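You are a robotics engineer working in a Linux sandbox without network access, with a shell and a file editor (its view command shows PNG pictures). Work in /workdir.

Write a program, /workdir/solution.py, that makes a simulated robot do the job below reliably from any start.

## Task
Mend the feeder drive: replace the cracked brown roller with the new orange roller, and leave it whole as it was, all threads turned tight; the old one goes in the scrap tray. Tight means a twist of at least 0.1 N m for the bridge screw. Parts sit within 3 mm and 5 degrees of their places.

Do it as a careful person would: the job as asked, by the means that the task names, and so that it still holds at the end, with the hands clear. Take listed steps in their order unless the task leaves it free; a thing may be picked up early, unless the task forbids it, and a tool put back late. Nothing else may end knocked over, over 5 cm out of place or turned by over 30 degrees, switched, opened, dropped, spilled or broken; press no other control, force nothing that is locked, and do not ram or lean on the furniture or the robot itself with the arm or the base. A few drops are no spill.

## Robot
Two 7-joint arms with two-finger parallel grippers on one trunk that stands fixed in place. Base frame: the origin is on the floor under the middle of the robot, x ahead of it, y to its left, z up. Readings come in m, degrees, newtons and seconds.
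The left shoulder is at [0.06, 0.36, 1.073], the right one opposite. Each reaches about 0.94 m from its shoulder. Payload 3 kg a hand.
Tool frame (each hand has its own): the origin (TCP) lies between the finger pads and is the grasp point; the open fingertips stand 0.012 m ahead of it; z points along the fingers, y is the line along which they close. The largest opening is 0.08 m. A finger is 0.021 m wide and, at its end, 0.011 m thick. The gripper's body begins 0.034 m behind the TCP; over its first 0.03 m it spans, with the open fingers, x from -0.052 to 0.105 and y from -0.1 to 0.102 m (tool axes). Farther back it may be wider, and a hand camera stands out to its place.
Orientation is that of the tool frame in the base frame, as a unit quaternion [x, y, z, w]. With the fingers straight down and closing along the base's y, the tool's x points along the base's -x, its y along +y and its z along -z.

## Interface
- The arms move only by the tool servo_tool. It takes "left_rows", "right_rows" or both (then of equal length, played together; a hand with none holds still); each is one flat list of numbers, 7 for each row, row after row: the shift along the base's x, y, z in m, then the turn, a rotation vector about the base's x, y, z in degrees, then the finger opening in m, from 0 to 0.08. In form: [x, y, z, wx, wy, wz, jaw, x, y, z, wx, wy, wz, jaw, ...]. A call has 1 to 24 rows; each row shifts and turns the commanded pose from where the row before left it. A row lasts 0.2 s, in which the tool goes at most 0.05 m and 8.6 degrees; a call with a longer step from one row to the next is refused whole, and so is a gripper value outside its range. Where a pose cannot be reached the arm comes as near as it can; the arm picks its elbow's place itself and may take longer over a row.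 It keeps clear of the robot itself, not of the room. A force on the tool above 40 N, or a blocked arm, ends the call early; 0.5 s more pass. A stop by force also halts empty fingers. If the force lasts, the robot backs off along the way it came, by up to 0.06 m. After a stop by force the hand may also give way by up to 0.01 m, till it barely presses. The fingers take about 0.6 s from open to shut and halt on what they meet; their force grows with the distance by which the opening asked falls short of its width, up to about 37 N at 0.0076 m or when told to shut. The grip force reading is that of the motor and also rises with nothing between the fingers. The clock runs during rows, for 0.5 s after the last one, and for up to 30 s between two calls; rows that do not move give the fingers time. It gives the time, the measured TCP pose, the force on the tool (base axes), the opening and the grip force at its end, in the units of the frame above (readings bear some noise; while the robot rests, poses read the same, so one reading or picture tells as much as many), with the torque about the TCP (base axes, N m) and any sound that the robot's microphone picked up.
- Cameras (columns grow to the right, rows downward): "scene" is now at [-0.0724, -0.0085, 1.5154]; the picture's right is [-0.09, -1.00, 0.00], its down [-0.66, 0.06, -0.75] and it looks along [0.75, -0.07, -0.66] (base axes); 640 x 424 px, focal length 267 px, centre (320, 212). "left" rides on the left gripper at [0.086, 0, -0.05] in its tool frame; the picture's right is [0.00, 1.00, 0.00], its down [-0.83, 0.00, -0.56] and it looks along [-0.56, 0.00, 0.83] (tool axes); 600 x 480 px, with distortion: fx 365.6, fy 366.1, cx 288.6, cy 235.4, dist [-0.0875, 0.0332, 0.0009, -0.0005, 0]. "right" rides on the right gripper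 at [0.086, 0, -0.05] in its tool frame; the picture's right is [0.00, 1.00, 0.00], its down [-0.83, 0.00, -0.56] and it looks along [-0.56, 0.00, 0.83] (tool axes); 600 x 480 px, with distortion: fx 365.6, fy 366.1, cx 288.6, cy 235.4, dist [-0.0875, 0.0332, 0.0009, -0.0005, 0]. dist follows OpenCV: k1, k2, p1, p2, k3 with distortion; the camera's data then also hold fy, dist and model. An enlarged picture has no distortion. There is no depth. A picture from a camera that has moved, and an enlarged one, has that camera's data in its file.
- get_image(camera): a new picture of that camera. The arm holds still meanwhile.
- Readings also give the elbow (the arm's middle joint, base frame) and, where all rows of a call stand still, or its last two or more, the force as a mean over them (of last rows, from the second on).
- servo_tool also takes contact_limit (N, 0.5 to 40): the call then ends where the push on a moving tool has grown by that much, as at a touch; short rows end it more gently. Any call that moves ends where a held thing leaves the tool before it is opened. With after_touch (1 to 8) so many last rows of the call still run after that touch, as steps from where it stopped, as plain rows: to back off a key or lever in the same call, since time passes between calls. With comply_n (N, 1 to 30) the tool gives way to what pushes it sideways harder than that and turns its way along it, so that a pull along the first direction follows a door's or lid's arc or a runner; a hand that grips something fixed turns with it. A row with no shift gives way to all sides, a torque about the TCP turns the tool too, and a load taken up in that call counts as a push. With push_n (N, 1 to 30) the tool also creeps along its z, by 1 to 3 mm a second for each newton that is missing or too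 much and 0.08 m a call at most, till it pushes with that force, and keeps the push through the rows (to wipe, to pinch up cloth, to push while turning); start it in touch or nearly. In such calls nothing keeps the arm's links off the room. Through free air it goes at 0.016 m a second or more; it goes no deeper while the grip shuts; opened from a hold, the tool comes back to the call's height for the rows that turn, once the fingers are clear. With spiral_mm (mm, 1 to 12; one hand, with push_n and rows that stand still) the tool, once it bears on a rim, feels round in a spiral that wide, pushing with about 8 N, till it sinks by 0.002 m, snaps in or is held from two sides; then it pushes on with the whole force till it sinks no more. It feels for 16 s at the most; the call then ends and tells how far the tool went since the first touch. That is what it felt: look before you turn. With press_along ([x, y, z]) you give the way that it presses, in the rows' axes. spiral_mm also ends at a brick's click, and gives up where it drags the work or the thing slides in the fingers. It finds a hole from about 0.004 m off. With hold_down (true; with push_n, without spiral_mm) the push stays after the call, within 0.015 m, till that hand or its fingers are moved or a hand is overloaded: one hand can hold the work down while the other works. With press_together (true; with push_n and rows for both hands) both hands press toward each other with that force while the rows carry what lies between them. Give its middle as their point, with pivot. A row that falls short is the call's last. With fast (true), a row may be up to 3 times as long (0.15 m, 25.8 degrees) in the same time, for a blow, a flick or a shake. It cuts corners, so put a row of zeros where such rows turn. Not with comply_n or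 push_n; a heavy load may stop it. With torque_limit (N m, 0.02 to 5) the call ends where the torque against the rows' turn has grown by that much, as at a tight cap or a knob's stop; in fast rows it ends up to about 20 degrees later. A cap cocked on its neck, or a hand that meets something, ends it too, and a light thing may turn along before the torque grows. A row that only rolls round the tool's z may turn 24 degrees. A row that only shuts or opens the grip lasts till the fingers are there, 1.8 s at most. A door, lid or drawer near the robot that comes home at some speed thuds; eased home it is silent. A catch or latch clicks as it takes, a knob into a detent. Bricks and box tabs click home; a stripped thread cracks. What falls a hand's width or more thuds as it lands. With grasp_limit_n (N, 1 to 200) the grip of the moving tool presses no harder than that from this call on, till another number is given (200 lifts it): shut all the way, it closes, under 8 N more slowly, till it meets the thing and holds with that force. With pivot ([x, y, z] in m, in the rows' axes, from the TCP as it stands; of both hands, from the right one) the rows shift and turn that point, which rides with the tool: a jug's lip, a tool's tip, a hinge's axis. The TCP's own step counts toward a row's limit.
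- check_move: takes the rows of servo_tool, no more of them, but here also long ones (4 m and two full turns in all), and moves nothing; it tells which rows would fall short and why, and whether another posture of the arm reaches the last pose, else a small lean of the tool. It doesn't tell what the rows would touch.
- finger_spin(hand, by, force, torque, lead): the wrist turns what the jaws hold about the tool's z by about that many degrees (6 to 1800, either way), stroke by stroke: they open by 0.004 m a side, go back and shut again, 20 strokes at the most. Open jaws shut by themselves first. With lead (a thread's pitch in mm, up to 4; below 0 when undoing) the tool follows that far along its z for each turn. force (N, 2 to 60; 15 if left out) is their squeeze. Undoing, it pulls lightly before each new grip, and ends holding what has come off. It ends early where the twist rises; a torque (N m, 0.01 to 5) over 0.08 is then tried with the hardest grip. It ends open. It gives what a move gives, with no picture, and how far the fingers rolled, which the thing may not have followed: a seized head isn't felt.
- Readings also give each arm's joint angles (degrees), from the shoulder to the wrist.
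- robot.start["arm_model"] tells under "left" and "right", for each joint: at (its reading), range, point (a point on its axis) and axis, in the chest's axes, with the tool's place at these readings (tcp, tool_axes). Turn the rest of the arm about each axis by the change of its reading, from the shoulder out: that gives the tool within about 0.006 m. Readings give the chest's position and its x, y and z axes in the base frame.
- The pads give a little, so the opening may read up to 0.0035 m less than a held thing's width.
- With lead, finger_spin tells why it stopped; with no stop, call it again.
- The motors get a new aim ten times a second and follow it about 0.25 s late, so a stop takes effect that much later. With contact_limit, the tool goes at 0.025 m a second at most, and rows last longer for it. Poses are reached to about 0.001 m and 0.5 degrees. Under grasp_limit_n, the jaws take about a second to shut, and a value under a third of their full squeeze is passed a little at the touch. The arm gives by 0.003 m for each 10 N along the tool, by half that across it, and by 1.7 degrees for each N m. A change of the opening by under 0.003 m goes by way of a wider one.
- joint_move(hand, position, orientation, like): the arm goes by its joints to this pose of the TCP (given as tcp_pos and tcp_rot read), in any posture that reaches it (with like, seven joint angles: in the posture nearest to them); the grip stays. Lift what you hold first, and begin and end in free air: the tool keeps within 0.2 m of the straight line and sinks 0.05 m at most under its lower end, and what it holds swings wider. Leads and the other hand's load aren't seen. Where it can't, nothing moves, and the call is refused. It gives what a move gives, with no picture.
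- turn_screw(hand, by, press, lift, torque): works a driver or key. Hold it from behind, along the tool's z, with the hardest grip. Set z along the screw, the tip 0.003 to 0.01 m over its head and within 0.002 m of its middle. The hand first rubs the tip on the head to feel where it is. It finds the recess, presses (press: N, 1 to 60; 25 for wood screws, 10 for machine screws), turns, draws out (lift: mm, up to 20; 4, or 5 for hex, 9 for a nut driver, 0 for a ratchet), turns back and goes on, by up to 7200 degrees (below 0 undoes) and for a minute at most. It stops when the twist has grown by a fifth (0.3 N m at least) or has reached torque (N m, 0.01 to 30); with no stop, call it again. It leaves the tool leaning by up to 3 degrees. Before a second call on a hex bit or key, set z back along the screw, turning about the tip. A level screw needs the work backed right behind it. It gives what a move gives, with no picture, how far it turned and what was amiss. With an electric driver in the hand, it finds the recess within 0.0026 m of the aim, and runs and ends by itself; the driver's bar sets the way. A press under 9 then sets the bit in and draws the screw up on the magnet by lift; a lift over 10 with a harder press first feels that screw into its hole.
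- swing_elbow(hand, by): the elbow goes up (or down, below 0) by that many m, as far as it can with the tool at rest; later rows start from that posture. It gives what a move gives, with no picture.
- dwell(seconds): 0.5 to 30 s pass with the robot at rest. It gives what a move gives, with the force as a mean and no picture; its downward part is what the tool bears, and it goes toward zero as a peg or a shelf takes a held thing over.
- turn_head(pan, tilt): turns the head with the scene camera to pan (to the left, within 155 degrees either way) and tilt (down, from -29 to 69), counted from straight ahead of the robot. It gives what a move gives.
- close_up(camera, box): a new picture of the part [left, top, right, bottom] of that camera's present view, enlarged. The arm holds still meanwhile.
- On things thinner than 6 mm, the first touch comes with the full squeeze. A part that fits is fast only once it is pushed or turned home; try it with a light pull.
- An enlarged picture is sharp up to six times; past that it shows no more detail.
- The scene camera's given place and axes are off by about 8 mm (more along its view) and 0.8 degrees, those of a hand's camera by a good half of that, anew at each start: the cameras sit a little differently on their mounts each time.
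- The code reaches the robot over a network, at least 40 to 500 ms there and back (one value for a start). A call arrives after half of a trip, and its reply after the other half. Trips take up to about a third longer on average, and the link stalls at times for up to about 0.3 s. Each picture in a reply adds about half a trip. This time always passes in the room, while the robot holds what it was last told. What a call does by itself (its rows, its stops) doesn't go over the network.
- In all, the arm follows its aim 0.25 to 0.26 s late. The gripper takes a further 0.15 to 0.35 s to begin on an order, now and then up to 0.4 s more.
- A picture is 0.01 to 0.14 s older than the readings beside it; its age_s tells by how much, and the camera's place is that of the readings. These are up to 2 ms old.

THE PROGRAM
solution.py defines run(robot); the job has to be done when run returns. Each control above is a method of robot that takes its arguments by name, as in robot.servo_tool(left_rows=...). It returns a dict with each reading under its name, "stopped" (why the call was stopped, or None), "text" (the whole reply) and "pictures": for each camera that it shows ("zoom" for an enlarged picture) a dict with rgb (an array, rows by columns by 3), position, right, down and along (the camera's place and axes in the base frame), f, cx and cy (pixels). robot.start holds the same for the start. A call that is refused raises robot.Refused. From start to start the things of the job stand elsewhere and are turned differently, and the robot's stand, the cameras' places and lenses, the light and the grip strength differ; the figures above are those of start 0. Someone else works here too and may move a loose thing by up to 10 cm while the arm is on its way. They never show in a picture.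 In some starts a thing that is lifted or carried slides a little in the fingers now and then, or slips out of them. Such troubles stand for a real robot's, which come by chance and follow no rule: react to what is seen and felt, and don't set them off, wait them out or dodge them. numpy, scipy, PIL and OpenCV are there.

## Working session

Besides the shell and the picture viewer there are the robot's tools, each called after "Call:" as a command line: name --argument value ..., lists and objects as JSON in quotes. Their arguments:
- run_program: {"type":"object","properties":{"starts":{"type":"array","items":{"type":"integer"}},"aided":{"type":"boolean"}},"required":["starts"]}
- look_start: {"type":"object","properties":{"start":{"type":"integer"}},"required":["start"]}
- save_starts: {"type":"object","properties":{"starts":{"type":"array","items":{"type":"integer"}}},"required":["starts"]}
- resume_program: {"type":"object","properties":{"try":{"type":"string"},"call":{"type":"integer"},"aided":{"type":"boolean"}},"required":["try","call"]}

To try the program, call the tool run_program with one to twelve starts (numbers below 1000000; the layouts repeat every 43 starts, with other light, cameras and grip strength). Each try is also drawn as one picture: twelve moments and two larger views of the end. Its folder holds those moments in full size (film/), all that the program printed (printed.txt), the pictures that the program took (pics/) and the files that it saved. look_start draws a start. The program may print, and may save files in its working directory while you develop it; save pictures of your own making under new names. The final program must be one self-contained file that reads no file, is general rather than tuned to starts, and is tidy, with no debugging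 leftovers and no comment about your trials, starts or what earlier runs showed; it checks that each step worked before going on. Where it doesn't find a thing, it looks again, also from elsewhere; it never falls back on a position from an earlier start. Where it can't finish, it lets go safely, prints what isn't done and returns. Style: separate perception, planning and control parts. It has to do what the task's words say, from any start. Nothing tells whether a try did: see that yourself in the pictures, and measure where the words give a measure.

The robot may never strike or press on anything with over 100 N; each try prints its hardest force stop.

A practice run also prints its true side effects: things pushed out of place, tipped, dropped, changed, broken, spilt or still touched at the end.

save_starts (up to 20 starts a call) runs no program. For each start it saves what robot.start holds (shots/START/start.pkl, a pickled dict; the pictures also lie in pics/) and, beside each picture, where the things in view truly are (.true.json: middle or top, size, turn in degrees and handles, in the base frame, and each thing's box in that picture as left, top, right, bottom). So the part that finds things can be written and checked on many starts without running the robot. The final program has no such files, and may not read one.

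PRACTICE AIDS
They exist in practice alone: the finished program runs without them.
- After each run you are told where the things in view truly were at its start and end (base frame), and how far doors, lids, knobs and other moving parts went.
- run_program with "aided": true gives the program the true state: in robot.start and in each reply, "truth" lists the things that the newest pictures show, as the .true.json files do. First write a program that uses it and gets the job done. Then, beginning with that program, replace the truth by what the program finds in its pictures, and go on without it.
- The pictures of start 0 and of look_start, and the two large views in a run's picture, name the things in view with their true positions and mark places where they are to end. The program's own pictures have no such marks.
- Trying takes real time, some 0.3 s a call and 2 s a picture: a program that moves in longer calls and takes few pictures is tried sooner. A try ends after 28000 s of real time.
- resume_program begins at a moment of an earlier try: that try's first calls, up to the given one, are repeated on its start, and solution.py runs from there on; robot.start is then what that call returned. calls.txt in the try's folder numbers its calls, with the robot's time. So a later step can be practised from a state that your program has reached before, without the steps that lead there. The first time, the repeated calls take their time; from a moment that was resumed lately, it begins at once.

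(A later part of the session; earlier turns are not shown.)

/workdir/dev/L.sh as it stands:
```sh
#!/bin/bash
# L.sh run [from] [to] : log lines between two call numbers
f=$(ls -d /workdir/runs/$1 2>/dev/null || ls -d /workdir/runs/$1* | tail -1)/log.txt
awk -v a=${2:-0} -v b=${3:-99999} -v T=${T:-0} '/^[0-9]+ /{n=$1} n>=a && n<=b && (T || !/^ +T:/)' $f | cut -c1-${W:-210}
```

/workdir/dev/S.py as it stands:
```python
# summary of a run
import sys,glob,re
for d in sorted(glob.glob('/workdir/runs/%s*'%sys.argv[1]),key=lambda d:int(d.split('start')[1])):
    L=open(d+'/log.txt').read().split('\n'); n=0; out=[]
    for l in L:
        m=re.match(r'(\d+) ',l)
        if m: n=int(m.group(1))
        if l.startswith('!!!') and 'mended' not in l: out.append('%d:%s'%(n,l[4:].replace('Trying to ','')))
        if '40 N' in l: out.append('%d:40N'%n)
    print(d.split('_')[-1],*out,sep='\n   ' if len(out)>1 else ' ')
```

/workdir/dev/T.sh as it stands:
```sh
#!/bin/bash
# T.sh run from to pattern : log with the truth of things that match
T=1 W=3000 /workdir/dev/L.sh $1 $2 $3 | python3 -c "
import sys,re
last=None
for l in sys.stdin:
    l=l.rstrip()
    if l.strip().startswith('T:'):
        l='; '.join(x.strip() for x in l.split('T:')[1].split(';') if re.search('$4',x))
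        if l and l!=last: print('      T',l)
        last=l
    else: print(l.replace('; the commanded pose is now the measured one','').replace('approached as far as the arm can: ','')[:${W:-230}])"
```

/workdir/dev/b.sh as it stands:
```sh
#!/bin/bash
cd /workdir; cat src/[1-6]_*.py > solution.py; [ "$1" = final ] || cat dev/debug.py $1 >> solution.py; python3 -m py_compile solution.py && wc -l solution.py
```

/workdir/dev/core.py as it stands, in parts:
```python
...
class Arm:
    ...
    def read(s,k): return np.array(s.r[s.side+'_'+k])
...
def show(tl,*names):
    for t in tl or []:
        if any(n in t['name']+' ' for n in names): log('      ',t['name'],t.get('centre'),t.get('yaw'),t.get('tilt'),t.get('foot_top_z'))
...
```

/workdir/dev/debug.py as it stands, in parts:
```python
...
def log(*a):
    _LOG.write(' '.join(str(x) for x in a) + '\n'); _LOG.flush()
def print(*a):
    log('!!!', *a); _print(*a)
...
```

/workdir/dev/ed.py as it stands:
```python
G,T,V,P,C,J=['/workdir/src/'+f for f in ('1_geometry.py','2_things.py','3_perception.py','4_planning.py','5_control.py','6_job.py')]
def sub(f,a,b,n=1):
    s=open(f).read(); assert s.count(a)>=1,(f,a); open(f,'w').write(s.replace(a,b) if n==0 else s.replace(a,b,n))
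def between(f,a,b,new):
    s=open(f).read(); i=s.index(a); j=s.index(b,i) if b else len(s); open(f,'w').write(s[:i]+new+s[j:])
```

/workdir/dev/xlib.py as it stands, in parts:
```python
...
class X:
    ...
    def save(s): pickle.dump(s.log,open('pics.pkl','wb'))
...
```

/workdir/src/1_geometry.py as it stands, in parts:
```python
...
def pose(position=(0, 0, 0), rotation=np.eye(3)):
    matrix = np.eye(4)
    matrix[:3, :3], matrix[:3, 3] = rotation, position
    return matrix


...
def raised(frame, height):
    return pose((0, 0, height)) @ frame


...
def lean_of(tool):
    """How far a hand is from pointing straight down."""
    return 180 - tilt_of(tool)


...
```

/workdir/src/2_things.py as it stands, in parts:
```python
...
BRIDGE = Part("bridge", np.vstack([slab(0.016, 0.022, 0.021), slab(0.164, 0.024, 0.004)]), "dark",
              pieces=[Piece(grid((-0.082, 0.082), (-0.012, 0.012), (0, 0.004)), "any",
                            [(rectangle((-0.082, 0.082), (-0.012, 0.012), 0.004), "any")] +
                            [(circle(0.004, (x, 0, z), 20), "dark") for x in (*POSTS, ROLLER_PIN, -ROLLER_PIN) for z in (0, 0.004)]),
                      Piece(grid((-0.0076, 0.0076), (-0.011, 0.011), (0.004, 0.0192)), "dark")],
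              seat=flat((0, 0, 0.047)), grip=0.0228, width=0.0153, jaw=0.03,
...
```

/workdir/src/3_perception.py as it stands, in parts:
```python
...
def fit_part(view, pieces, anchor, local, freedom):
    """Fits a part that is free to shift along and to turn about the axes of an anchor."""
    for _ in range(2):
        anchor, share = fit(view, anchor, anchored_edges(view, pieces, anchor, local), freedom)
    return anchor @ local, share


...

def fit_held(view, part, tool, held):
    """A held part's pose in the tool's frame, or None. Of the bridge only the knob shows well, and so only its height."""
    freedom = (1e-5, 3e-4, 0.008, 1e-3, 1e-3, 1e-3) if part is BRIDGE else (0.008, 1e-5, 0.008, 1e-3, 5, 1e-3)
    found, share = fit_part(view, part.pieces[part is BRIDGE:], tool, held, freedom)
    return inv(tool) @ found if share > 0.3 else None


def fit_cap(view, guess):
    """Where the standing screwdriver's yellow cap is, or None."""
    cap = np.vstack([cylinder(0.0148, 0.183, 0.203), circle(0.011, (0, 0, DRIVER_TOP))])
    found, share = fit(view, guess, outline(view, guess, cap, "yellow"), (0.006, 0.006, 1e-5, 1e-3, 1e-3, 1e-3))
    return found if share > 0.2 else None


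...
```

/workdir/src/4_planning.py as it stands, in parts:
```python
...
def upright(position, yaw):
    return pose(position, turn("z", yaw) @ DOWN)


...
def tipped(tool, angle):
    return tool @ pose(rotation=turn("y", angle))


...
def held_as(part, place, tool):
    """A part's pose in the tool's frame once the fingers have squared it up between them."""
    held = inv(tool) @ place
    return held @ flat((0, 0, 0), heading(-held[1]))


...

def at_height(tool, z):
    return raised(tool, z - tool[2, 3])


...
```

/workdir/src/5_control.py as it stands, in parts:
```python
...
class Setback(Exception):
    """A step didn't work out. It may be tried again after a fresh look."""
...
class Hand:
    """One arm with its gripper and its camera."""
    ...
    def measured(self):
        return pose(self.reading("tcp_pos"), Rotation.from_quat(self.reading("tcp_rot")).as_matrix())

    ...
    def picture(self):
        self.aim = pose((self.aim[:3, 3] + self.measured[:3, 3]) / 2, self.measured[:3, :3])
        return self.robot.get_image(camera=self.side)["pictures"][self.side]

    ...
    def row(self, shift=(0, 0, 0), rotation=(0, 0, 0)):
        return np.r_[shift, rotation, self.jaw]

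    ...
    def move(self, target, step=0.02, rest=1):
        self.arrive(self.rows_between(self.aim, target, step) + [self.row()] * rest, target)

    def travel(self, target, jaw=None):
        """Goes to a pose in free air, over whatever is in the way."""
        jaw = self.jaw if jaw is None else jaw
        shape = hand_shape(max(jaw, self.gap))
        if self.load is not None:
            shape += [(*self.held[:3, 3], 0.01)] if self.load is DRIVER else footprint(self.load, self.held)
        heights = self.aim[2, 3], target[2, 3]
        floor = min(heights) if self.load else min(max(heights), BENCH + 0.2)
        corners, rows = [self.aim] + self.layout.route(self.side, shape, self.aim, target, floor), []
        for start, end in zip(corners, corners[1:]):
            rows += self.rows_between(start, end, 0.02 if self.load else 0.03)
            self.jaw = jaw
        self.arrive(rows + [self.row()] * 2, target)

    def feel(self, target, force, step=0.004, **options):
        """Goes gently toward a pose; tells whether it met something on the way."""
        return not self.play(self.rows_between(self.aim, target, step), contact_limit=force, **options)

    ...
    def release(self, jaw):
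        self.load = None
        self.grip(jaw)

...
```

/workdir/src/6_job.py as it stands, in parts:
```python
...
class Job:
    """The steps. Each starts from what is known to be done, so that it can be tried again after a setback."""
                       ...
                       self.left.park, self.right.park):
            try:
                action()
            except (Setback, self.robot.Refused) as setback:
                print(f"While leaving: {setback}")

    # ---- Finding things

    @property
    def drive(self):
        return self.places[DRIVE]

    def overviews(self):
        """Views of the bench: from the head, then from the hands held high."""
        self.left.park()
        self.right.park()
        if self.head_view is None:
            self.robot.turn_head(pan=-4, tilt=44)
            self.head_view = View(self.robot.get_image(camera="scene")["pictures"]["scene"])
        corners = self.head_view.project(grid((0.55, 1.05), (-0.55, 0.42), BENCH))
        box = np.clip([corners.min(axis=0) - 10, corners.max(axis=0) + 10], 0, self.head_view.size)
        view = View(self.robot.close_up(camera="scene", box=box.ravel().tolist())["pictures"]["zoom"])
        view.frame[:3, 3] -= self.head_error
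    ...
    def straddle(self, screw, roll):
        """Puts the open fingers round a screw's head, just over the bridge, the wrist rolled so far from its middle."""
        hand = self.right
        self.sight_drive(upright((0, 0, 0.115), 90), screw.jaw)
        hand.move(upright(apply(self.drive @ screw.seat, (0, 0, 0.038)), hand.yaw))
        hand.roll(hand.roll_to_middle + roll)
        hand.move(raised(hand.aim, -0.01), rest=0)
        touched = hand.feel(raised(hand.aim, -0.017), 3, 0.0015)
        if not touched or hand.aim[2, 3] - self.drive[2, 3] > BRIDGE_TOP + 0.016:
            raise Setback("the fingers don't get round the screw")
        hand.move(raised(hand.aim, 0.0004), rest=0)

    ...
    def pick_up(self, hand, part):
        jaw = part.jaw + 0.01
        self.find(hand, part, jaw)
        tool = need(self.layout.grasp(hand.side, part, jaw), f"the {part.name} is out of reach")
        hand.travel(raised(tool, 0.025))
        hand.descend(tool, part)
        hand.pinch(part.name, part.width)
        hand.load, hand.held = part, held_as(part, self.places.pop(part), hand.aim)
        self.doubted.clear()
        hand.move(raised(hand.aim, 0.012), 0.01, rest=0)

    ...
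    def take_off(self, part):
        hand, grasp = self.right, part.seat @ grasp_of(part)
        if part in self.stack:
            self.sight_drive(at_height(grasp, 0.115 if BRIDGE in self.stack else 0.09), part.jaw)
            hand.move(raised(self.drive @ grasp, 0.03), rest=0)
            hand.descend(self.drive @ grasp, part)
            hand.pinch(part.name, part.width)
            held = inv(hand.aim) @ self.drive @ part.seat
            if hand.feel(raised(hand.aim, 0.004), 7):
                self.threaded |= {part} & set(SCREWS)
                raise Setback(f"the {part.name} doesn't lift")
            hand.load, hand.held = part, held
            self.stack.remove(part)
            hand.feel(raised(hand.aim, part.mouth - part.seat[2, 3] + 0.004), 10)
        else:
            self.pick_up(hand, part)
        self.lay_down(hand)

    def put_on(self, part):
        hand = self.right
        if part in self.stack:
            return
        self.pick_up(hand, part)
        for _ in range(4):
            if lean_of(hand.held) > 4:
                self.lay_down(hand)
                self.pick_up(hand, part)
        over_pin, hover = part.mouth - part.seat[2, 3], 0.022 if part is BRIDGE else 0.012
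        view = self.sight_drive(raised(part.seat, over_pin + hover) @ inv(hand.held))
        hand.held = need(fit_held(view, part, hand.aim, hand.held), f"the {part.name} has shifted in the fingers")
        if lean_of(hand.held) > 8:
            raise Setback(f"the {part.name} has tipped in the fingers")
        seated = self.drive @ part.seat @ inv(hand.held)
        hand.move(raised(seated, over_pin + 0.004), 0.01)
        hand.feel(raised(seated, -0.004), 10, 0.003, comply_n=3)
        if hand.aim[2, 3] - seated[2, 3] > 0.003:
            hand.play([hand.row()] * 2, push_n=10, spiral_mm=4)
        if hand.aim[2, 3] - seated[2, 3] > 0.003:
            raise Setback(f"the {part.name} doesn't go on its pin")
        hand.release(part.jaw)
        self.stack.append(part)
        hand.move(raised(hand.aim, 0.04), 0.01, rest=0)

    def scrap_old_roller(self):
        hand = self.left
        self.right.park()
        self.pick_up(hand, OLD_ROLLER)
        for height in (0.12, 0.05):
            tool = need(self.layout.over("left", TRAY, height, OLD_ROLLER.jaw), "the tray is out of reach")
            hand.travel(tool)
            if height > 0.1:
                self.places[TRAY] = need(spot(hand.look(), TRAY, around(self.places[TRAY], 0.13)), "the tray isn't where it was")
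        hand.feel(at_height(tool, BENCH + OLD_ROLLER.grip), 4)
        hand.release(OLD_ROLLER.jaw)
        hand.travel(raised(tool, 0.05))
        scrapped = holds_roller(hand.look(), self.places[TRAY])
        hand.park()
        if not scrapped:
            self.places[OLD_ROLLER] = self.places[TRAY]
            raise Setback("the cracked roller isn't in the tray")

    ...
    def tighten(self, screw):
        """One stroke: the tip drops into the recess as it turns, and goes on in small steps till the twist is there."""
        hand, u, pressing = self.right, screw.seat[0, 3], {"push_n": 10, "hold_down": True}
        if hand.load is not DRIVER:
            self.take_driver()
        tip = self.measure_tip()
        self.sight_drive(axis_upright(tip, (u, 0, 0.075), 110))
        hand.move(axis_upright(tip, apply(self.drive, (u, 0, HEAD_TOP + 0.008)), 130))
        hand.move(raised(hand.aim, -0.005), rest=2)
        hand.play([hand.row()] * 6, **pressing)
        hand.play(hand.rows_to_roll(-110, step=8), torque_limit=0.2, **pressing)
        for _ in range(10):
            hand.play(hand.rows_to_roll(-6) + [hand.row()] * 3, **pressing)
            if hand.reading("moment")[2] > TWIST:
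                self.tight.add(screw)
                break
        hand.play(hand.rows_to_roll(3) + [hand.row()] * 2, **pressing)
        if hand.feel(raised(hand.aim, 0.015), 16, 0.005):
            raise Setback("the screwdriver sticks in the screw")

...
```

```bash
cd /workdir; cat >> dev/debug.py <<'EOF'
_play = Hand.play
def play(self, rows, **k):
    try: return _play(self, rows, **k)
    finally: log('      err', np.round((self.measured - self.aim)[:3, 3] * 1e3, 1), len(rows))
Hand.play = play
EOF
cat > dev/e5.py <<'EOF'
def steps(self):
    def t():
        h = self.right; rng = np.random.default_rng(1); E = []
        for p in ((.7, -.2, .95), (.62, -.4, .95)):
            h.travel(upright(p, 50))
            for size in (0.0, 0.001, 0.003, 0.01, 0.03):
                for k in range(8):
                    d = rng.normal(size=3); d *= size / norm(d)
                    h.play([h.row(d)] + [h.row()] * (k % 2 * 2)); E.append(np.r_[size, d, (h.measured - h.aim)[:3, 3]] * 1e3)
        np.save('E.npy', E)
    return [('t', t)]
Job.steps = steps
EOF
dev/b.sh dev/e5.py
```

```text
1643 solution.py
```

Call:
run_program --starts '[0]' --aided true

```text
start 0: the program ran to its end; ended at 108 s after 88 calls; force stops 0; side effects: none; picture: runs/045_start0/film.png
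truly, at the start (base frame, m): feeder drive base middle [0.826, -0.167, 0.767], turned -36.0 degrees; tape sprocket middle [0.808, -0.154, 0.772], turned -36.0 degrees; new orange roller middle [0.697, -0.413, 0.749], turned -144.0 degrees; brass spacer middle [0.844, -0.18, 0.781], turned -36.0 degrees; steel bridge middle [0.826, -0.167, 0.797], turned -36.0 degrees; bridge screw middle [0.769, -0.126, 0.789], turned -36.0 degrees; bridge screw middle [0.883, -0.208, 0.789], turned -36.0 degrees; cracked brown roller middle [0.844, -0.18, 0.768], turned -36.0 degrees; scrap top [0.78, 0.055, 0.744], turned 74.0 degrees; cross screwdriver middle [0.832, -0.356, 0.846], turned -107.0 degrees; scrap tray middle [0.78, 0.055, 0.755], turned 74.0 degrees
truly, at the end (base frame, m): feeder drive base middle [0.826, -0.167, 0.767], turned -36.0 degrees; tape sprocket middle [0.808, -0.154, 0.772], turned -36.0 degrees; new orange roller middle [0.697, -0.413, 0.749], turned -144.0 degrees; steel bridge middle [0.826, -0.167, 0.797], turned -36.0 degrees; bridge screw middle [0.769, -0.126, 0.789], turned -36.0 degrees; cracked brown roller middle [0.844, -0.18, 0.768], turned -36.0 degrees; scrap top [0.78, 0.055, 0.744], turned 74.0 degrees
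The feeder drive is mended.
```

```bash
cd /workdir; python3 -c "
import numpy as np
np.set_printoptions(precision=1,suppress=True,linewidth=150)
E=np.load('runs/045_start0/E.npy')
print(E[:40])
for s in (0,1,3,10,30):
    i=np.flatnonzero(np.isclose(E[:,0],s)); i=i[i>0]; print(s,'rms',np.sqrt((E[i,4:]**2).mean(0)).round(2),'diff',np.sqrt(((E[i,4:]-E[i-1,4:])**2).mean(0)).round(2))
"
```

```text
[[  0.    0.    0.    0.   -0.4  -0.1  -2.5]
 [  0.   -0.    0.    0.   -0.4  -0.1  -2.5]
 [  0.   -0.    0.    0.   -0.4  -0.1  -2.5]
 [  0.    0.    0.    0.   -0.4  -0.1  -2.5]
 [  0.   -0.   -0.   -0.   -0.4  -0.1  -2.5]
 [  0.    0.    0.   -0.   -0.4  -0.1  -2.5]
 [  0.   -0.   -0.    0.   -0.4  -0.1  -2.5]
 [  0.   -0.    0.    0.   -0.4  -0.1  -2.5]
 [  1.   -0.8  -0.6  -0.1   0.8  -0.2  -1. ]
 [  1.   -0.8   0.4   0.4   1.   -0.5  -0.3]
 [  1.    0.9  -0.5  -0.2   0.1   0.   -0.2]
 [  1.    0.9   0.3   0.3  -1.2  -0.1  -0.7]
 [  1.   -0.3  -1.    0.1  -1.    0.9  -0.6]
 [  1.    0.1  -0.9  -0.5   0.4   0.2  -0.4]
 [  1.   -0.1  -1.   -0.1  -0.7   0.5  -0.5]
 [  1.    0.2   0.1  -1.   -0.8   0.5   0.5]
 [  3.    1.6   2.4   0.9  -0.5   0.5  -2.3]
 [  3.   -2.    1.8  -1.2   0.3   0.2  -0.6]
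 [  3.    1.6  -1.9   1.7   0.    0.2  -1.1]
 [  3.   -0.   -2.9  -0.7   0.5  -0.5  -1.4]
 [  3.    0.2   0.8  -2.9  -1.4   0.2  -0.5]
 [  3.   -2.7   0.5  -1.1  -1.9  -0.3  -1.5]
 [  3.    0.4   1.2  -2.7   0.    0.6  -0.7]
 [  3.    0.6   2.9  -0.7  -0.3  -0.2   0.2]
 [ 10.   -7.1   6.6   2.2  -0.1  -0.   -2.5]
 [ 10.    5.1  -2.   -8.4   0.    0.2  -1.2]
 [ 10.   -1.2  -4.9   8.6   0.1  -0.4   2.1]
 [ 10.    1.   -8.   -5.9   0.5   1.2  -1.2]
 [ 10.    6.9   5.3  -5.   -0.4   1.3   1.3]
 [ 10.   -0.    6.9   7.2  -0.1   1.5  -0.6]
 [ 10.    9.5   2.8  -1.    0.2   0.6  -0.4]
 [ 10.   -1.    4.2  -9.    0.5  -0.6  -1.7]
 [ 30.   -2.9   0.7 -29.9   1.4  -0.7  -0.1]
 [ 30.    8.8 -17.3  22.9  -0.6  -0.4   0.2]
 [ 30.   -2.7  14.4  26.2  -1.7  -1.2  -0.2]
 [ 30.    6.4 -14.7 -25.4  -1.6  -2.4  -1. ]
 [ 30.   27.9  -1.8 -10.9  -2.2  -1.    0.6]
 [ 30.    4.9  -6.5  28.9  -1.3  -0.9   0.3]
 [ 30.    1.4   0.6 -30.   -1.3  -0.2  -1. ]
 [ 30.   10.7 -23.6  15.2  -1.1  -2.1  -1.8]]
0 rms [0.5 0.5 1.7] diff [0.4 0.7 0.4]
1 rms [0.8 0.9 0.6] diff [0.8 0.6 0.6]
3 rms [0.9 0.5 1. ] diff [1.1 0.8 1.1]
10 rms [0.4 1.1 1.4] diff [0.6 0.9 1.6]
30 rms [2.  1.2 1.2] diff [1.6 1.  1.1]
```

```bash
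cd /workdir; grep -l "slipped" runs/*/log.txt | while read f; do echo $f; grep -B4 "slipped out" $f | grep -v "  T:" | cut -c1-230; done 2>/dev/null | head -80; cat dev/e2.py
```

```text
runs/037_start8/log.txt
53 r tighten.measure_tip.feel t144 [ 809.9 -351.1  917.2] y0/0.0 F [0.3, -0.4, 0.5] Mz -0.01 g 0.0289 stopped in row 11 (right hand): touch
54 r tighten.measure_tip.move t145 [ 810.1 -353.   938.5] y0/0.1 F [-0.2, 0.1, -1.2] Mz -0.01 g 0.0289 
55 r tighten.sight_drive.travel t149 [ 703.5 -110.8  994.7] y17/0.3 F [1.2, 0.3, -0.5] Mz 0.01 g 0.0 stopped in row 14 (right hand): the held thing left the tool; the commanded pose is now the measured one
!!! Trying to tighten: the screwdriver slipped out of the fingers
runs/039_start10/log.txt
181 r put_on.pick_up.feel t352 [ 690.  -260.8  763.6] y-30/0.2 F [0.2, 0.7, -0.7] Mz -0.01 g 0.0399 
182 r put_on.pick_up.grip t354 [ 690.  -260.8  763.5] y-30/0.4 F [0.7, -0.3, 0.9] Mz -0.04 g 0.0152 
183 r put_on.pick_up.move t355 [ 690.8 -261.5  782.2] y-30/0.4 F [-0.1, -0.1, -2.0] Mz 0.0 g 0.0152 
184 r put_on.sight_drive.travel t358 [ 693.3 -138.7  836.9] y-16/0.4 F [-0.2, 0.7, 0.7] Mz 0.01 g 0.0 heard: thud | stopped in row 9 (right hand): the held thing left the tool; the commanded pose is now the measured one
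!!! Trying to put on the bridge: the bridge slipped out of the fingers
runs/039_start13/log.txt
90 r open_drive.take_off.grip t195 [700.  -17.3 809.6] y17/0.3 F [0.4, 1.9, -0.5] Mz -0.1 g 0.0154 
91 r open_drive.take_off.feel t196 [700.2 -16.6 813.4] y17/0.4 F [0.2, 1.7, -1.8] Mz -0.03 g 0.0154 
92 r open_drive.take_off.feel t198 [700.1 -16.6 831. ] y17/0.4 F [0.4, 0.4, -2.2] Mz 0.02 g 0.0154 
93 r take_off.lay_down.travel t201 [ 673.2 -148.4  846.9] y69/0.5 F [-0.8, -2.2, 0.5] Mz 0.0 g 0.0001 stopped in row 10 (right hand): the held thing left the tool; the commanded pose is now the measured one
!!! Trying to undo the screws and take off the bridge: the bridge slipped out of the fingers
runs/039_start8/log.txt
180 r put_on.pick_up.feel t393 [ 706.7 -335.6  764.9] y60/0.4 F [0.9, -0.1, -0.6] Mz 0.02 g 0.0395 
181 r put_on.pick_up.grip t395 [ 706.7 -335.6  765.1] y60/0.2 F [0.1, -0.7, 0.1] Mz 0.01 g 0.0153 
182 r put_on.pick_up.move t396 [ 706.8 -335.3  786.5] y60/0.3 F [0.1, 0.2, -0.4] Mz 0.01 g 0.0153 
183 r put_on.sight_drive.travel t400 [701.9 -64.  840.1] y3/0.3 F [0.2, 1.4, -0.4] Mz 0.03 g 0.0 stopped in row 15 (right hand): the held thing left the tool; the commanded pose is now the measured one
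!!! Trying to put on the bridge: the bridge slipped out of the fingers
runs/041_start8/log.txt
164 l scrap_old_roller.pick_up.feel t350 [ 645.3 -184.2  755.7] y15/11.9 F [0.3, -0.1, 0.7] Mz 0.04 g 0.0558 
165 l scrap_old_roller.pick_up.grip t352 [ 645.3 -184.2  755.6] y15/11.9 F [0.1, 0.0, -0.1] Mz 0.02 g 0.0343 
166 l scrap_old_roller.pick_up.move t354 [ 644.3 -183.6  774.9] y15/11.9 F [0.6, -0.6, 0.0] Mz 0.02 g 0.0343 
167 l scrap_old_roller.travel t357 [732.8  33.3 858.6] y2/9.3 F [0.4, 2.0, -0.1] Mz -0.06 g 0.0003 stopped in row 14 (left hand): the held thing left the tool; the commanded pose is now the measured one
!!! Trying to put the cracked roller in the scrap tray: the cracked roller slipped out of the fingers
runs/044_start10/log.txt
219 r put_on.pick_up.feel t444 [ 781.1 -155.9  763.4] y-34/0.1 F [-0.4, 0.4, -1.0] Mz 0.02 g 0.0395 
220 r put_on.pick_up.grip t446 [ 781.  -155.9  763.2] y-34/0.1 F [-1.1, -0.9, 0.0] Mz 0.01 g 0.0153 
221 r put_on.pick_up.move t447 [ 779.8 -155.5  774.7] y-34/0.1 F [-0.8, -0.3, -2.1] Mz 0.0 g 0.0153 
222 r put_on.sight_drive.travel t450 [742.5 -94.4 820.4] y-19/0.3 F [-0.4, 0.4, 0.3] Mz -0.03 g 0.0001 stopped in row 12 (right hand): the held thing left the tool; the commanded pose is now the measured one
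!!! Trying to put on the bridge: the bridge slipped out of the fingers

# emulated drops, to see how things land
import zlib
_rng = np.random.default_rng(0)
_drop = {'left': None}
_play = Hand.play
def play(self, rows, **o):
    if self.load is not None and _drop['left'] is not None:
        rows = [np.array(r) for r in rows]
        for k, r in enumerate(rows):
            _drop['left'] -= norm(r[:3])
            if _drop['left'] < 0:
                rows = rows[:k + 4]
                for q in rows[max(0, k - 1):]: q[6] = self.gap + 0.006
                _drop['left'] = None; lost = self.load; self.load = None; self.jaw = self.gap + 0.006
                _play(self, rows); raise Setback('dropped ' + lost.name)
    return _play(self, rows, **o)
Hand.play = play
def _shots(job, name, key):
    hand = job.right
    hand.grip(0.08); hand.move(raised(hand.aim, 0.06))
    hand.travel(job.drive @ upright((0.01, -0.04, 0.24), 90)); hand.look()
    r = job.robot._r.dwell(seconds=0.5)
    T = [t for t in _state['meta'][_state['n']]['truth'] if 'centre' in t and any(k in t['name'] for k in key)]
    print(name, '; '.join('%s %s t%s' % (t['name'][-5:], np.round(apply(inv(job.drive), t['centre']) * 1e3).astype(int).tolist(), t['tilt']) for t in T))
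    for t in T:
        for yaw in (0, 70):
            tool = leaned('right', upright((*t['centre'][:2], 0.84), yaw))
            if tool is not None and t['centre'][2] > 0.7:
                try: hand.travel(tool); hand.look()
                except Setback as e: log(e)
def _try(job, name, key, span, f):
    _drop['left'] = _rng.uniform(*span); d = _drop['left']
    try: f()
    except Setback as e:
        if 'dropped' in str(e): return _shots(job, '%s@%.0f' % (name, d * 1e3), key)
        log(name, e); job.withdraw(job.right)
    _drop['left'] = None
def steps(self):
    global _rng
    _rng = np.random.default_rng(zlib.crc32(self.robot.start['pictures']['scene']['rgb'].tobytes()))
    def drops():
        _try(self, 'B', ['bridge'], (0.012, 0.15), lambda: self.take_off(BRIDGE))
        _try(self, 'S', ['spacer'], (0.02, 0.13), lambda: self.take_off(SPACER))
        _try(self, 'O', ['cracked'], (0.04, 0.15), lambda: self.take_off(OLD_ROLLER))
        _try(self, 'D', ['driver'], (0.1, 0.5), lambda: self.tighten(0.07))
    return [("look", self.look_over_bench), ("pull", self.pull_drive_near), ("undo", lambda: [self.undo_screw(u) for u in SCREWS if u in self.threaded]), ("drops", drops)]
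Job.steps = steps
```

```bash
cd /workdir; cp -r src dev/src_044; cat > /tmp/p.py <<'EOF'
exec(open('/workdir/dev/ed.py').read())
sub(C,'''    @property
    def gap(self):''','''    @property
    def actual(self):
        """Where the hand most likely is: the arm misses its aim by more than the readings are off."""
        return pose(0.2 * self.aim[:3, 3] + 0.8 * self.measured[:3, 3], self.measured[:3, :3])

    @property
    def gap(self):''')
sub(C,"        self.aim = pose((self.aim[:3, 3] + self.measured[:3, 3]) / 2, self.measured[:3, :3])\n","        self.aim = self.actual\n")
sub(C,'''    def travel(self, target, jaw=None):''','''    def trim(self, target):
        """Goes to a pose, and then takes up what the arm has missed it by."""
        self.move(target, 0.01)
        self.aim = self.actual
        self.move(target, rest=0)

    def travel(self, target, jaw=None):''')
between(V,'def fit_held','def fit_cap','''def fit_held(view, part, tool, held):
    """A held part's pose in the tool's frame: as before, unless it has plainly slid or tipped. None if it doesn't show."""
    found, share = fit_part(view, part.pieces[part is BRIDGE:], tool, held, (1e-5, 3e-4, 0.008, 1e-3, 5, 1e-3))
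    found = inv(tool) @ found
    if share < 0.25:
        return None
    return found if abs(found[2, 3] - held[2, 3]) > 0.003 or lean_of(found) > 8 else held


''')
sub(P,'''def at_height(''','''def tries(seated):
    """A hand pose that should seat a part, and then others round it, mainly along the width of the fingers."""
    shifts = [(0, 0), (2, 0), (-2, 0), (1, 1.7), (-1, -1.7), (-1, 1.7), (1, -1.7), (3.7, 0.5), (-3.7, -0.5), (0, 0)]
    return [seated @ pose((x / 1000, y / 1000, 0)) for x, y in shifts]


def at_height(''')
sub(J,"        hand.move(raised(hand.aim, -0.01), rest=0)\n        touched","        hand.trim(raised(hand.aim, -0.01))\n        touched")
sub(J,"hand.move(raised(hand.aim, 0.0004), rest=0)","hand.move(raised(hand.aim, 0.0009), rest=0)")
sub(J,"held_as(part, self.places.pop(part), hand.aim)","held_as(part, self.places.pop(part), hand.actual)")
sub(J,"held = inv(hand.aim) @ self.drive @ part.seat","held = held_as(part, self.drive @ part.seat, hand.actual)")
between(J,"        seated = self.drive @ part.seat @ inv(hand.held)","    def scrap_old_roller",'''        for seated in tries(self.drive @ part.seat @ inv(hand.held)):
            hand.trim(raised(seated, over_pin + 0.003))
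            hand.feel(raised(seated, -0.004), 7, 0.003, comply_n=2)
            if hand.aim[2, 3] - seated[2, 3] < min(0.003, over_pin / 2):
                hand.release(part.jaw)
                self.stack.append(part)
                return hand.move(raised(hand.aim, 0.04), 0.01, rest=0)
            hand.feel(at_height(hand.aim, seated[2, 3] + over_pin + 0.003), 10, comply_n=2)
        raise Setback(f"the {part.name} doesn't go on its pin")

''')
sub(J,"hand.move(raised(hand.aim, -0.005), rest=2)","hand.trim(raised(hand.aim, -0.005))")
EOF
python3 /tmp/p.py; sed -i '/^_play = Hand.play/,$d' dev/debug.py; dev/b.sh; cat dev/t25.py; cat dev/t23.py
```

```text
1644 solution.py
# locate dropped things in hand views
exec(open('/workdir/dev/lib.py').read())
import time,os
from multiprocessing import Pool
TN={'steel bridge':BRIDGE,'brass spacer':SPACER,'cracked brown roller':OLD_ROLLER,'new orange roller':NEW_ROLLER,'bridge screw':SCREWS[0]}
cases=[]; seen=set()
for run in sorted(glob.glob('/workdir/runs/040*')+glob.glob('/workdir/runs/042*')):
  for m,v in runviews(run.split('/')[-1]):
    if 'sight' in m['who'] or 'calib' in m['who'] or 'survey' in m['who'] or 'tip' in m['who'] or 'driver' in m['who']: continue
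    T=[t for t in m['truth'] or [] if t['name'] in TN and norm(np.array(t['centre'][:2])-m['aim'][:2,3])<.012 and m['aim'][2,3]<.86]
    for t in T:
        key=(run,t['name'],t['tilt'],'zoom' in v.file,round(hand_yaw('right',m['aim'])/40))
        if key not in seen and sys.argv[1] in t['name']: cases.append((run[14:],m,v,t)); seen.add(key)
def one(i):
    run,m,v,t=cases[i]; part=TN[t['name']]; c=np.array(t['centre']); t0=time.time()
    T,q=search(v,clues_for(part),around(pose(c),.012 if 'zoom' in v.file else .03),(0,),BENCH,.002)
    F,q2=locate(v,part,apply(T,(0,0,.75*part.height)),BENCH+np.array((0,PLATE_TOP,.037,.051)[:4 if c[2]>.775 else 2]))
    mid=(0,0,part.height/2)
    tilt=tilt_of(F); tt=t['tilt'] if part in (BRIDGE,SCREWS[0]) else min(t['tilt'],180-t['tilt']); tilt=tilt if part in (BRIDGE,SCREWS[0]) else min(tilt,180-tilt)
    e=(apply(F,mid)-c)*1e3
    s='%s %d%s z%.0f t%d>%.0f q%.2f/%.2f %s %.0fs %s'%(run[:3]+run[9:],m['n'],'z'*('zoom' in v.file),c[2]*1e3-740,tt,tilt,q,q2,np.round(e).astype(int),time.time()-t0,'BAD' if abs(tt-tilt)>10 or norm(e)>4.5 else '')
    return s,draw(v,F,part_edges(v,F,part.pieces),size=(300,200) if part is BRIDGE else (200,200),text=s)
with Pool() as p: R=p.map(one,range(len(cases)))
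bad=[r for r in R if 'BAD' in r[0]]
for s,_ in (R if len(sys.argv)>2 else bad): print(s)
print(len(bad),'of',len(R))
sheet([im for s,im in (bad+[r for r in R if 'BAD' not in r[0]])[:int(os.environ.get("N",10))]],5)
exec(open('/workdir/dev/lib.py').read())
ims=[]
for run in sorted(glob.glob('/workdir/runs/039*')):
  for m,v in runviews(run.split('/')[-1]):
    if m['who'].endswith('pick_up') and 'bridge' in m['places'] and norm(m['places']['bridge'][:2,3]-m['aim'][:2,3])<.02:
        g=m['places']['bridge']; part=BRIDGE
        F,q2=fit(v,g,part_edges(v,g,part.pieces),(0.008, 0.008, 0.0003, 1e-3, 1e-3, 3))
        t=[t for t in m['truth'] or [] if t['name']=='steel bridge']
        print(run[-7:],'%.2f'%q2,np.round(apply(inv(F),t[0]['centre'])*1e3,1),np.round((inv(F)@g)[:3,3]*1e3,1),t[0].get('size'),t[0]['tilt'])
        ims.append(draw(v,F,part_edges(v,F,part.pieces),size=(600,200)))
sheet(ims[:6],2)
```

Call:
run_program --starts '[0,2,3,4]' --aided true

```text
start 0: the program ran to its end; ended at 1006 s after 543 calls; force stops 0; side effects: none; picture: runs/046_start0/film.png
truly, at the start (base frame, m): feeder drive base middle [0.826, -0.167, 0.767], turned -36.0 degrees; tape sprocket middle [0.808, -0.154, 0.772], turned -36.0 degrees; new orange roller middle [0.697, -0.413, 0.749], turned -144.0 degrees; brass spacer middle [0.844, -0.18, 0.781], turned -36.0 degrees; steel bridge middle [0.826, -0.167, 0.797], turned -36.0 degrees; bridge screw middle [0.769, -0.126, 0.789], turned -36.0 degrees; bridge screw middle [0.883, -0.208, 0.789], turned -36.0 degrees; cracked brown roller middle [0.844, -0.18, 0.768], turned -36.0 degrees; scrap top [0.78, 0.055, 0.744], turned 74.0 degrees; cross screwdriver middle [0.832, -0.356, 0.846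], turned -107.0 degrees; scrap tray middle [0.78, 0.055, 0.755], turned 74.0 degrees
truly, at the end (base frame, m): feeder drive base middle [0.827, -0.169, 0.767], turned -36.0 degrees; tape sprocket middle [0.809, -0.156, 0.772], turned -36.0 degrees; new orange roller middle [0.845, -0.182, 0.768], turned -101.0 degrees; brass spacer middle [0.845, -0.182, 0.781], turned 137.0 degrees; steel bridge middle [0.826, -0.169, 0.797], turned -36.0 degrees; bridge screw middle [0.77, -0.128, 0.789], turned -75.0 degrees; bridge screw middle [0.883, -0.211, 0.789], turned -47.0 degrees; cracked brown roller middle [0.784, 0.055, 0.753], turned -5.0 degrees; scrap top [0.78, 0.055, 0.744], turned 74.0 degrees
Trying to put in the first screw: it doesn't take its thread
Trying to put in the second screw: it doesn't take its thread
The feeder drive is mended.

start 2: the program ran to its end; ended at 804 s after 427 calls; force stops 0; side effects: none; picture: runs/046_start2/film.png
truly, at the start (base frame, m): feeder drive base middle [0.716, 0.037, 0.767], turned -83.0 degrees; tape sprocket middle [0.713, 0.059, 0.772], turned -83.0 degrees; new orange roller middle [0.629, -0.269, 0.749], turned 97.0 degrees; brass spacer middle [0.719, 0.014, 0.781], turned -83.0 degrees; steel bridge middle [0.716, 0.037, 0.797], turned -83.0 degrees; bridge screw middle [0.707, 0.106, 0.789], turned -83.0 degrees; bridge screw middle [0.725, -0.033, 0.789], turned -83.0 degrees; cracked brown roller middle [0.719, 0.014, 0.768], turned -83.0 degrees; scrap top [0.8, 0.25, 0.744], turned -90.0 degrees; cross screwdriver middle [0.782, -0.306, 0.846], turned -107.0 degrees; scrap tray middle [0.8, 0.25, 0.755], turned -90.0 degrees
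truly, at the end (base frame, m): feeder drive base middle [0.716, 0.036, 0.767], turned -84.0 degrees; tape sprocket middle [0.713, 0.059, 0.772], turned -84.0 degrees; new orange roller middle [0.718, 0.014, 0.768], turned 153.0 degrees; steel bridge middle [0.715, 0.037, 0.797], turned -84.0 degrees; bridge screw middle [0.723, -0.033, 0.789], turned -98.0 degrees; cracked brown roller middle [0.803, 0.25, 0.753], turned -128.0 degrees; scrap top [0.8, 0.25, 0.744], turned -90.0 degrees; cross screwdriver middle [0.782, -0.308, 0.846], turned -131.0 degrees
Trying to put on the bridge: the bridge has tipped in the fingers
The feeder drive is mended.

start 3: the program ran to its end; ended at 956 s after 482 calls; force stops 1, the hardest at 40 N; side effects: none; picture: runs/046_start3/film.png
truly, at the start (base frame, m): feeder drive base middle [0.696, 0.046, 0.767], turned -40.0 degrees; tape sprocket middle [0.679, 0.06, 0.772], turned -40.0 degrees; new orange roller middle [0.733, -0.215, 0.749], turned 180.0 degrees; brass spacer middle [0.713, 0.031, 0.781], turned -40.0 degrees; steel bridge middle [0.696, 0.046, 0.797], turned -40.0 degrees; bridge screw middle [0.643, 0.091, 0.789], turned -40.0 degrees; bridge screw middle [0.749, 0.0, 0.789], turned -40.0 degrees; cracked brown roller middle [0.713, 0.031, 0.768], turned -40.0 degrees; scrap top [0.8, 0.25, 0.744], turned -90.0 degrees; cross screwdriver middle [0.782, -0.306, 0.846], turned -107.0 degrees; scrap tray middle [0.8, 0.25, 0.755], turned -90.0 degrees
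truly, at the end (base frame, m): feeder drive base middle [0.694, 0.047, 0.767], turned -39.0 degrees; tape sprocket middle [0.676, 0.061, 0.772], turned -39.0 degrees; new orange roller middle [0.711, 0.033, 0.768], turned -5.0 degrees; steel bridge middle [0.694, 0.046, 0.797], turned -40.0 degrees; cracked brown roller middle [0.802, 0.248, 0.753], turned -46.0 degrees; scrap top [0.801, 0.25, 0.744], turned -90.0 degrees; cross screwdriver middle [0.782, -0.303, 0.846], turned -113.0 degrees
Trying to put in the second screw: the fingers missed the screw
The feeder drive is mended.

start 4: the program ran to its end; ended at 916 s after 429 calls; force stops 0; side effects: none; picture: runs/046_start4/film.png
truly, at the start (base frame, m): feeder drive base middle [0.665, -0.046, 0.767], turned -86.0 degrees; tape sprocket middle [0.664, -0.024, 0.772], turned -86.0 degrees; new orange roller middle [0.674, -0.397, 0.749], turned 113.0 degrees; steel bridge middle [0.665, -0.046, 0.797], turned -86.0 degrees; bridge screw middle [0.66, 0.024, 0.789], turned -86.0 degrees; bridge screw middle [0.671, -0.116, 0.789], turned -86.0 degrees; cracked brown roller middle [0.667, -0.069, 0.768], turned -86.0 degrees; scrap top [0.8, 0.15, 0.744], turned -90.0 degrees; cross screwdriver middle [0.782, -0.406, 0.846], turned -107.0 degrees; scrap tray middle [0.8, 0.15, 0.755], turned -90.0 degrees; leaflet middle [0.977, -0.227, 0.873], turned -91.0 degrees
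truly, at the end (base frame, m): feeder drive base middle [0.667, -0.045, 0.767], turned -88.0 degrees; tape sprocket middle [0.666, -0.022, 0.772], turned -87.0 degrees; new orange roller middle [0.668, -0.067, 0.768], turned 165.0 degrees; brass spacer middle [0.667, -0.068, 0.781], turned -84.0 degrees; steel bridge middle [0.667, -0.046, 0.797], turned -89.0 degrees; bridge screw middle [0.669, -0.115, 0.789], turned -119.0 degrees; cracked brown roller middle [0.803, 0.146, 0.753], turned 169.0 degrees; scrap top [0.8, 0.15, 0.744], turned -90.0 degrees; cross screwdriver middle [0.781, -0.402, 0.846], turned -96.0 degrees
Trying to put on the bridge: the bridge has tipped in the fingers
The feeder drive is mended.
```

```bash
cd /workdir; python3 dev/S.py 046; for s in 0 2 3 4; do echo $s; awk '/=====/{if(n)printf "%s:%d ",name,n; n=0; name=$5$6$7} /put_on.feel/{n++} END{print ""}' runs/046_start$s/log.txt; done; grep -n "=====" runs/046_start0/log.txt | tail -7; dev/T.sh 046_start0 215 275 screwb
```

```text
start0
   272:put in the first screw: it doesn't take its thread
   408:put in the second screw: it doesn't take its thread
start2 215:put on the bridge: the bridge has tipped in the fingers
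start3
   336:40N
   336:put in the second screw: the fingers missed the screw
start4 225:put on the bridge: the bridge has tipped in the fingers
0
thenewroller:1 thespacer:1 thebridge:1 thefirstscrew:1 thesecondscrew:1 
2
thenewroller:3 thespacer:1 thebridge:1 thefirstscrew:5 thesecondscrew:5 
3
thenewroller:7 thespacer:3 thebridge:1 thefirstscrew:5 thesecondscrew:1 
4
thenewroller:9 thespacer:3 thebridge:1 thefirstscrew:1 thesecondscrew:5 
265:===== 188 put on the spacer
287:===== 202 put on the bridge
314:===== 217 put in the first screw
480:===== 345 put in the second screw
652:===== 481 tighten the screws
713:===== 519 put the screwdriver back
723:===== 527 put the drive back in its place
215 r put_on.feel t443 [ 746.3 -166.9  808.8] y53/0.4 F [-0.4, 0.7, -0.5] Mz -0.03 g 0.0154 stopped in row 6 (right hand): touch
216 r put_on.grip t445 [ 746.3 -166.9  808.9] y53/0.3 F [0.3, -0.3, 0.2] Mz -0.01 g 0.0303
217 r put_on.move t447 [ 744.5 -165.1  848.8] y53/0.3 F [0.0, -0.2, 0.0] Mz -0.01 g 0.0303
===== 217 put in the first screw
218 r pick_up.find.travel t449 [ 674.3 -242.3  806.5] y30/0.3 F [0.4, 0.1, 1.0] Mz 0.02 g 0.0293
219 close_up right pick_up.find.measure
      T screwb [676, -245, 746] -18.0/0
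      fit fit_part [ 675.9 -247.1  750.3] y0.0/0.0 q0.52 d [ 0.9 -2.1 -0. ]
      fit fit_part [ 675.9 -247.1  750.3] y0.0/0.0 q0.52 d [ 0.  0. -0.]
220 r put_on.pick_up.travel t452 [ 677.1 -246.4  782. ] y30/0.3 F [-0.8, -0.1, -0.2] Mz -0.02 g 0.0293
221 r put_on.pick_up.feel t454 [ 675.7 -247.7  756.2] y30/0.3 F [0.6, -0.6, 0.8] Mz 0.01 g 0.0293
222 r put_on.pick_up.grip t455 [ 675.7 -247.7  756.2] y30/0.3 F [-0.4, 0.6, 1.0] Mz 0.04 g 0.0096
223 r put_on.pick_up.move t456 [ 675.2 -247.   769.2] y30/0.2 F [-0.3, 0.8, 0.5] Mz 0.01 g 0.0096
224 r put_on.sight_drive.travel t461 [ 801.6 -209.4  818.7] y53/0.2 F [-0.4, 0.0, 0.5] Mz -0.02 g 0.0096
225 get_image right put_in.put_on.sight_drive
      T screwb [802, -209, 809] 5.0/3
      fit fit_drive [ 745.2 -166.4  739.7] y-37.1/0.2 q0.68 d [-0.8  0.  -0. ]
      fit fit_drive [ 745.2 -166.4  739.7] y-37.1/0.2 q0.68 d [-0.8  0.  -0. ]
      fit fit_drive [ 745.2 -166.4  739.7] y-37.1/0.2 q0.66 d [-0.8 -0.  -0. ]
      fit fit_drive [ 741.9 -168.3  740.9] y-34.7/0.1 q0.27 d [-2.5 -3.4  1.2]
      fit fit_drive [ 745.3 -166.4  739.8] y-37.1/0.2 q0.64 d [-0.8 -0.   0. ]
      fit fit_part [ 801.6 -209.4  819.3] y-127.2/175.3 q0.56 d [ 0.   0.  -0.5]
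      fit fit_part [ 801.6 -209.4  819.3] y-127.2/175.2 q0.59 d [ 0.  0. -0.]
226 r put_in.put_on.move t462 [ 801.4 -208.8  809.9] y53/0.2 F [-0.8, -0.1, 0.1] Mz 0.04 g 0.0096
227 r put_in.put_on.move t463 [ 800.7 -210.1  810.3] y53/0.6 F [-0.7, 0.4, 0.2] Mz -0.03 g 0.0096
228 r put_in.put_on.feel t465 [ 800.9 -209.6  803.8] y53/0.5 F [0.0, 0.4, -0.1] Mz -0.01 g 0.0096 stopped in row 4 (right hand): touch
229 r put_in.put_on.grip t466 [ 800.9 -209.6  804. ] y53/0.6 F [-0.1, -0.2, 0.4] Mz -0.01 g 0.0186
230 r put_in.put_on.move t468 [ 801.1 -210.5  843.3] y53/0.6 F [0.1, -0.5, -0.5] Mz -0.01 g 0.0186
231 r straddle.sight_drive.travel t470 [ 745.1 -164.8  855.8] y53/0.2 F [1.2, 0.4, 0.1] Mz -0.01 g 0.0186
232 get_image right run_in.straddle.sight_drive
      T screwb [801, -209, 793] 5.0/0
      fit fit_drive [ 744.4 -167.1  740.8] y-37.1/0.0 q0.78 d [-0.2 -1.1  1. ]
233 r run_in.straddle.move t472 [ 800.9 -210.2  822.6] y53/0.6 F [0.2, 0.3, -0.8] Mz 0.02 g 0.0186
234 r run_in.straddle.roll t474 [ 799.8 -209.4  824.4] y184/0.4 F [0.3, -0.4, -0.8] Mz -0.02 g 0.0186
235 r run_in.straddle.move t475 [ 800.4 -210.6  815. ] y184/0.4 F [-1.4, 0.4, 0.6] Mz -0.01 g 0.0186
236 r run_in.straddle.move t476 [ 800.1 -208.6  816. ] y184/0.1 F [0.7, -0.3, 0.5] Mz -0.04 g 0.0186
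237 r run_in.straddle.feel t479 [ 800.1 -210.4  804. ] y184/0.1 F [-0.9, 0.4, 0.3] Mz -0.02 g 0.0186 stopped in row 11 (right hand): touch
238 r run_in.straddle.move t480 [ 798.2 -210.9  803.7] y184/0.1 F [-0.7, 0.4, -0.3] Mz -0.02 g 0.0186
239 r run_in.swing_back.grip t481 [ 798.2 -210.9  803.6] y184/0.1 F [0.2, 0.0, 0.9] Mz 0.04 g 0.0186
240 r put_in.run_in.swing_back t482 [ 799.  -209.4  804.7] y184/0.1 F [0.7, -0.2, -0.2] Mz -0.05 g 0.0186
241 r put_in.run_in.grip t484 [ 798.9 -209.1  804.7] y184/0.1 F [-0.5, 1.1, -0.1] Mz 0.0 g 0.0098
242 r put_in.run_in t487 [ 799.7 -212.4  803.6] y-60/0.1 F [4.3, -1.5, 0.1] Mz 0.0 g 0.0098
      T screwb [800, -211, 793] 121.0/0
243 r run_in.swing_back.grip t488 [ 799.5 -211.5  804.6] y-60/0.2 F [-0.1, -0.4, 0.7] Mz 0.0 g 0.0188
244 r put_in.run_in.swing_back t492 [ 800.4 -209.1  803.9] y184/0.4 F [0.5, -0.2, 0.2] Mz -0.02 g 0.0188
245 r put_in.run_in.grip t493 [ 799.8 -209.7  804. ] y184/0.1 F [-0.5, -3.0, -0.4] Mz -0.01 g 0.0094
246 r put_in.run_in t496 [ 799.5 -210.9  803.1] y-36/0.2 F [0.0, 0.1, 0.5] Mz 0.02 g 0.0094 stopped in row 11 (right hand): the torque grew by the amount asked
      T screwb [800, -211, 792] -102.0/0
247 r run_in.swing_back.grip t498 [ 799.4 -210.9  803.2] y-36/0.2 F [-0.1, -0.2, -0.4] Mz -0.01 g 0.0183
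248 r put_in.run_in.swing_back t501 [ 799.8 -209.4  805.9] y184/0.1 F [-0.9, 0.2, -0.7] Mz 0.03 g 0.0183
249 r put_in.run_in.grip t502 [ 801.3 -210.   806.1] y184/0.2 F [1.1, -2.7, 0.2] Mz 0.03 g 0.0093
250 r put_in.run_in t505 [ 799.8 -210.1  804.3] y-60/0.2 F [-0.4, 0.0, 0.2] Mz -0.03 g 0.0093
      T screwb [800, -210, 792] 14.0/0
251 r run_in.swing_back.grip t507 [ 799.8 -210.1  804.3] y-60/0.2 F [-0.7, -0.3, 0.6] Mz 0.01 g 0.0185
252 r put_in.run_in.swing_back t510 [ 799.9 -210.5  804.7] y184/0.3 F [0.3, 0.0, -0.1] Mz -0.03 g 0.0185
253 r put_in.run_in.grip t512 [ 799.8 -210.6  804.8] y184/0.3 F [-0.1, -0.3, 0.7] Mz -0.03 g 0.0094
254 r put_in.run_in t515 [ 799.5 -210.   805.1] y-60/0.4 F [2.8, 0.2, 1.5] Mz -0.03 g 0.0094
      T screwb [800, -210, 791] 131.0/0
255 r run_in.swing_back.grip t517 [ 799.5 -210.   805. ] y-60/0.4 F [1.1, 0.0, -0.4] Mz 0.03 g 0.0187
256 r put_in.run_in.swing_back t520 [ 800.7 -209.5  806. ] y184/0.3 F [-1.0, 0.6, 0.5] Mz 0.01 g 0.0187
257 r put_in.run_in.grip t522 [ 800.8 -209.5  806.3] y184/0.2 F [0.4, 0.6, 0.8] Mz 0.01 g 0.0092
258 r put_in.run_in t525 [ 800.2 -209.2  805.7] y-60/0.1 F [-0.8, -0.9, 2.2] Mz 0.04 g 0.0092
      T screwb [800, -210, 790] -115.0/0
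259 r run_in.swing_back.grip t526 [ 800.2 -209.4  804.7] y-60/0.1 F [-0.1, -0.5, -0.1] Mz 0.01 g 0.0191
260 r put_in.run_in.swing_back t530 [ 800.9 -210.2  805.3] y184/0.0 F [-0.7, 0.6, -0.3] Mz 0.06 g 0.0191
261 r put_in.run_in.grip t531 [ 800.9 -209.8  805.3] y184/0.2 F [1.0, -0.2, -0.3] Mz -0.02 g 0.0095
262 r put_in.run_in t534 [ 800.  -210.2  804. ] y-60/0.2 F [-2.9, 0.1, 1.3] Mz -0.03 g 0.0095
      T screwb [800, -210, 789] 1.0/0
263 r run_in.swing_back.grip t536 [ 800.  -210.3  804. ] y-60/0.2 F [0.1, 0.2, 0.1] Mz -0.02 g 0.0192
264 r put_in.run_in.swing_back t539 [ 801.  -209.6  804.8] y184/0.0 F [0.3, 1.0, 0.1] Mz 0.04 g 0.0192
265 r put_in.run_in.grip t541 [ 801.1 -210.1  805. ] y184/0.0 F [-0.2, -1.9, 0.0] Mz -0.01 g 0.0092
266 r put_in.run_in t542 [ 800.7 -209.9  804.9] y148/0.2 F [-2.5, 0.8, 0.2] Mz 0.01 g 0.0092 stopped in row 3 (right hand): the torque grew by the amount asked
      T screwb [800, -210, 789] -20.0/0
267 r put_in.run_in.screw_holds t543 [ 800.7 -209.9  804.9] y148/0.2 F [-1.4, 0.6, -0.9] Mz -0.01 g 0.0092
268 r run_in.screw_holds.move t545 [ 800.7 -209.9  804.9] y148/0.3 F [-2.8, 2.5, -2.6] Mz 0.0 g 0.0092
269 r run_in.screw_holds.move t546 [ 800.7 -209.9  804.9] y148/0.3 F [-3.1, 2.6, -0.3] Mz -0.03 g 0.0092
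270 r run_in.leave_screw.grip t547 [ 801.  -211.9  804.6] y148/0.3 F [0.3, 0.9, 0.1] Mz 0.02 g 0.0191
271 r run_in.leave_screw.move t548 [ 799.4 -211.3  834.3] y148/0.3 F [0.1, 0.6, 0.0] Mz 0.02 g 0.0191
272 r run_in.leave_screw.roll t550 [ 800.8 -211.1  835. ] y52/0.1 F [0.5, -0.4, -0.6] Mz 0.0 g 0.0191
!!! Trying to put in the first screw: it doesn't take its thread
273 l recover.withdraw.grip t551 [ 448.   448.1 1081.2] y0/0.1 F [0.1, 0.5, 0.2] Mz 0.01 g 0.0454
274 r recover.withdraw.grip t552 [ 800.8 -211.2  834.8] y53/0.2 F [-0.1, 0.0, -0.4] Mz 0.02 g 0.0191
275 r recover.withdraw.move t554 [ 801.5 -210.1  886.1] y53/0.2 F [-0.1, -1.1, 0.0] Mz 0.0 g 0.0191
```

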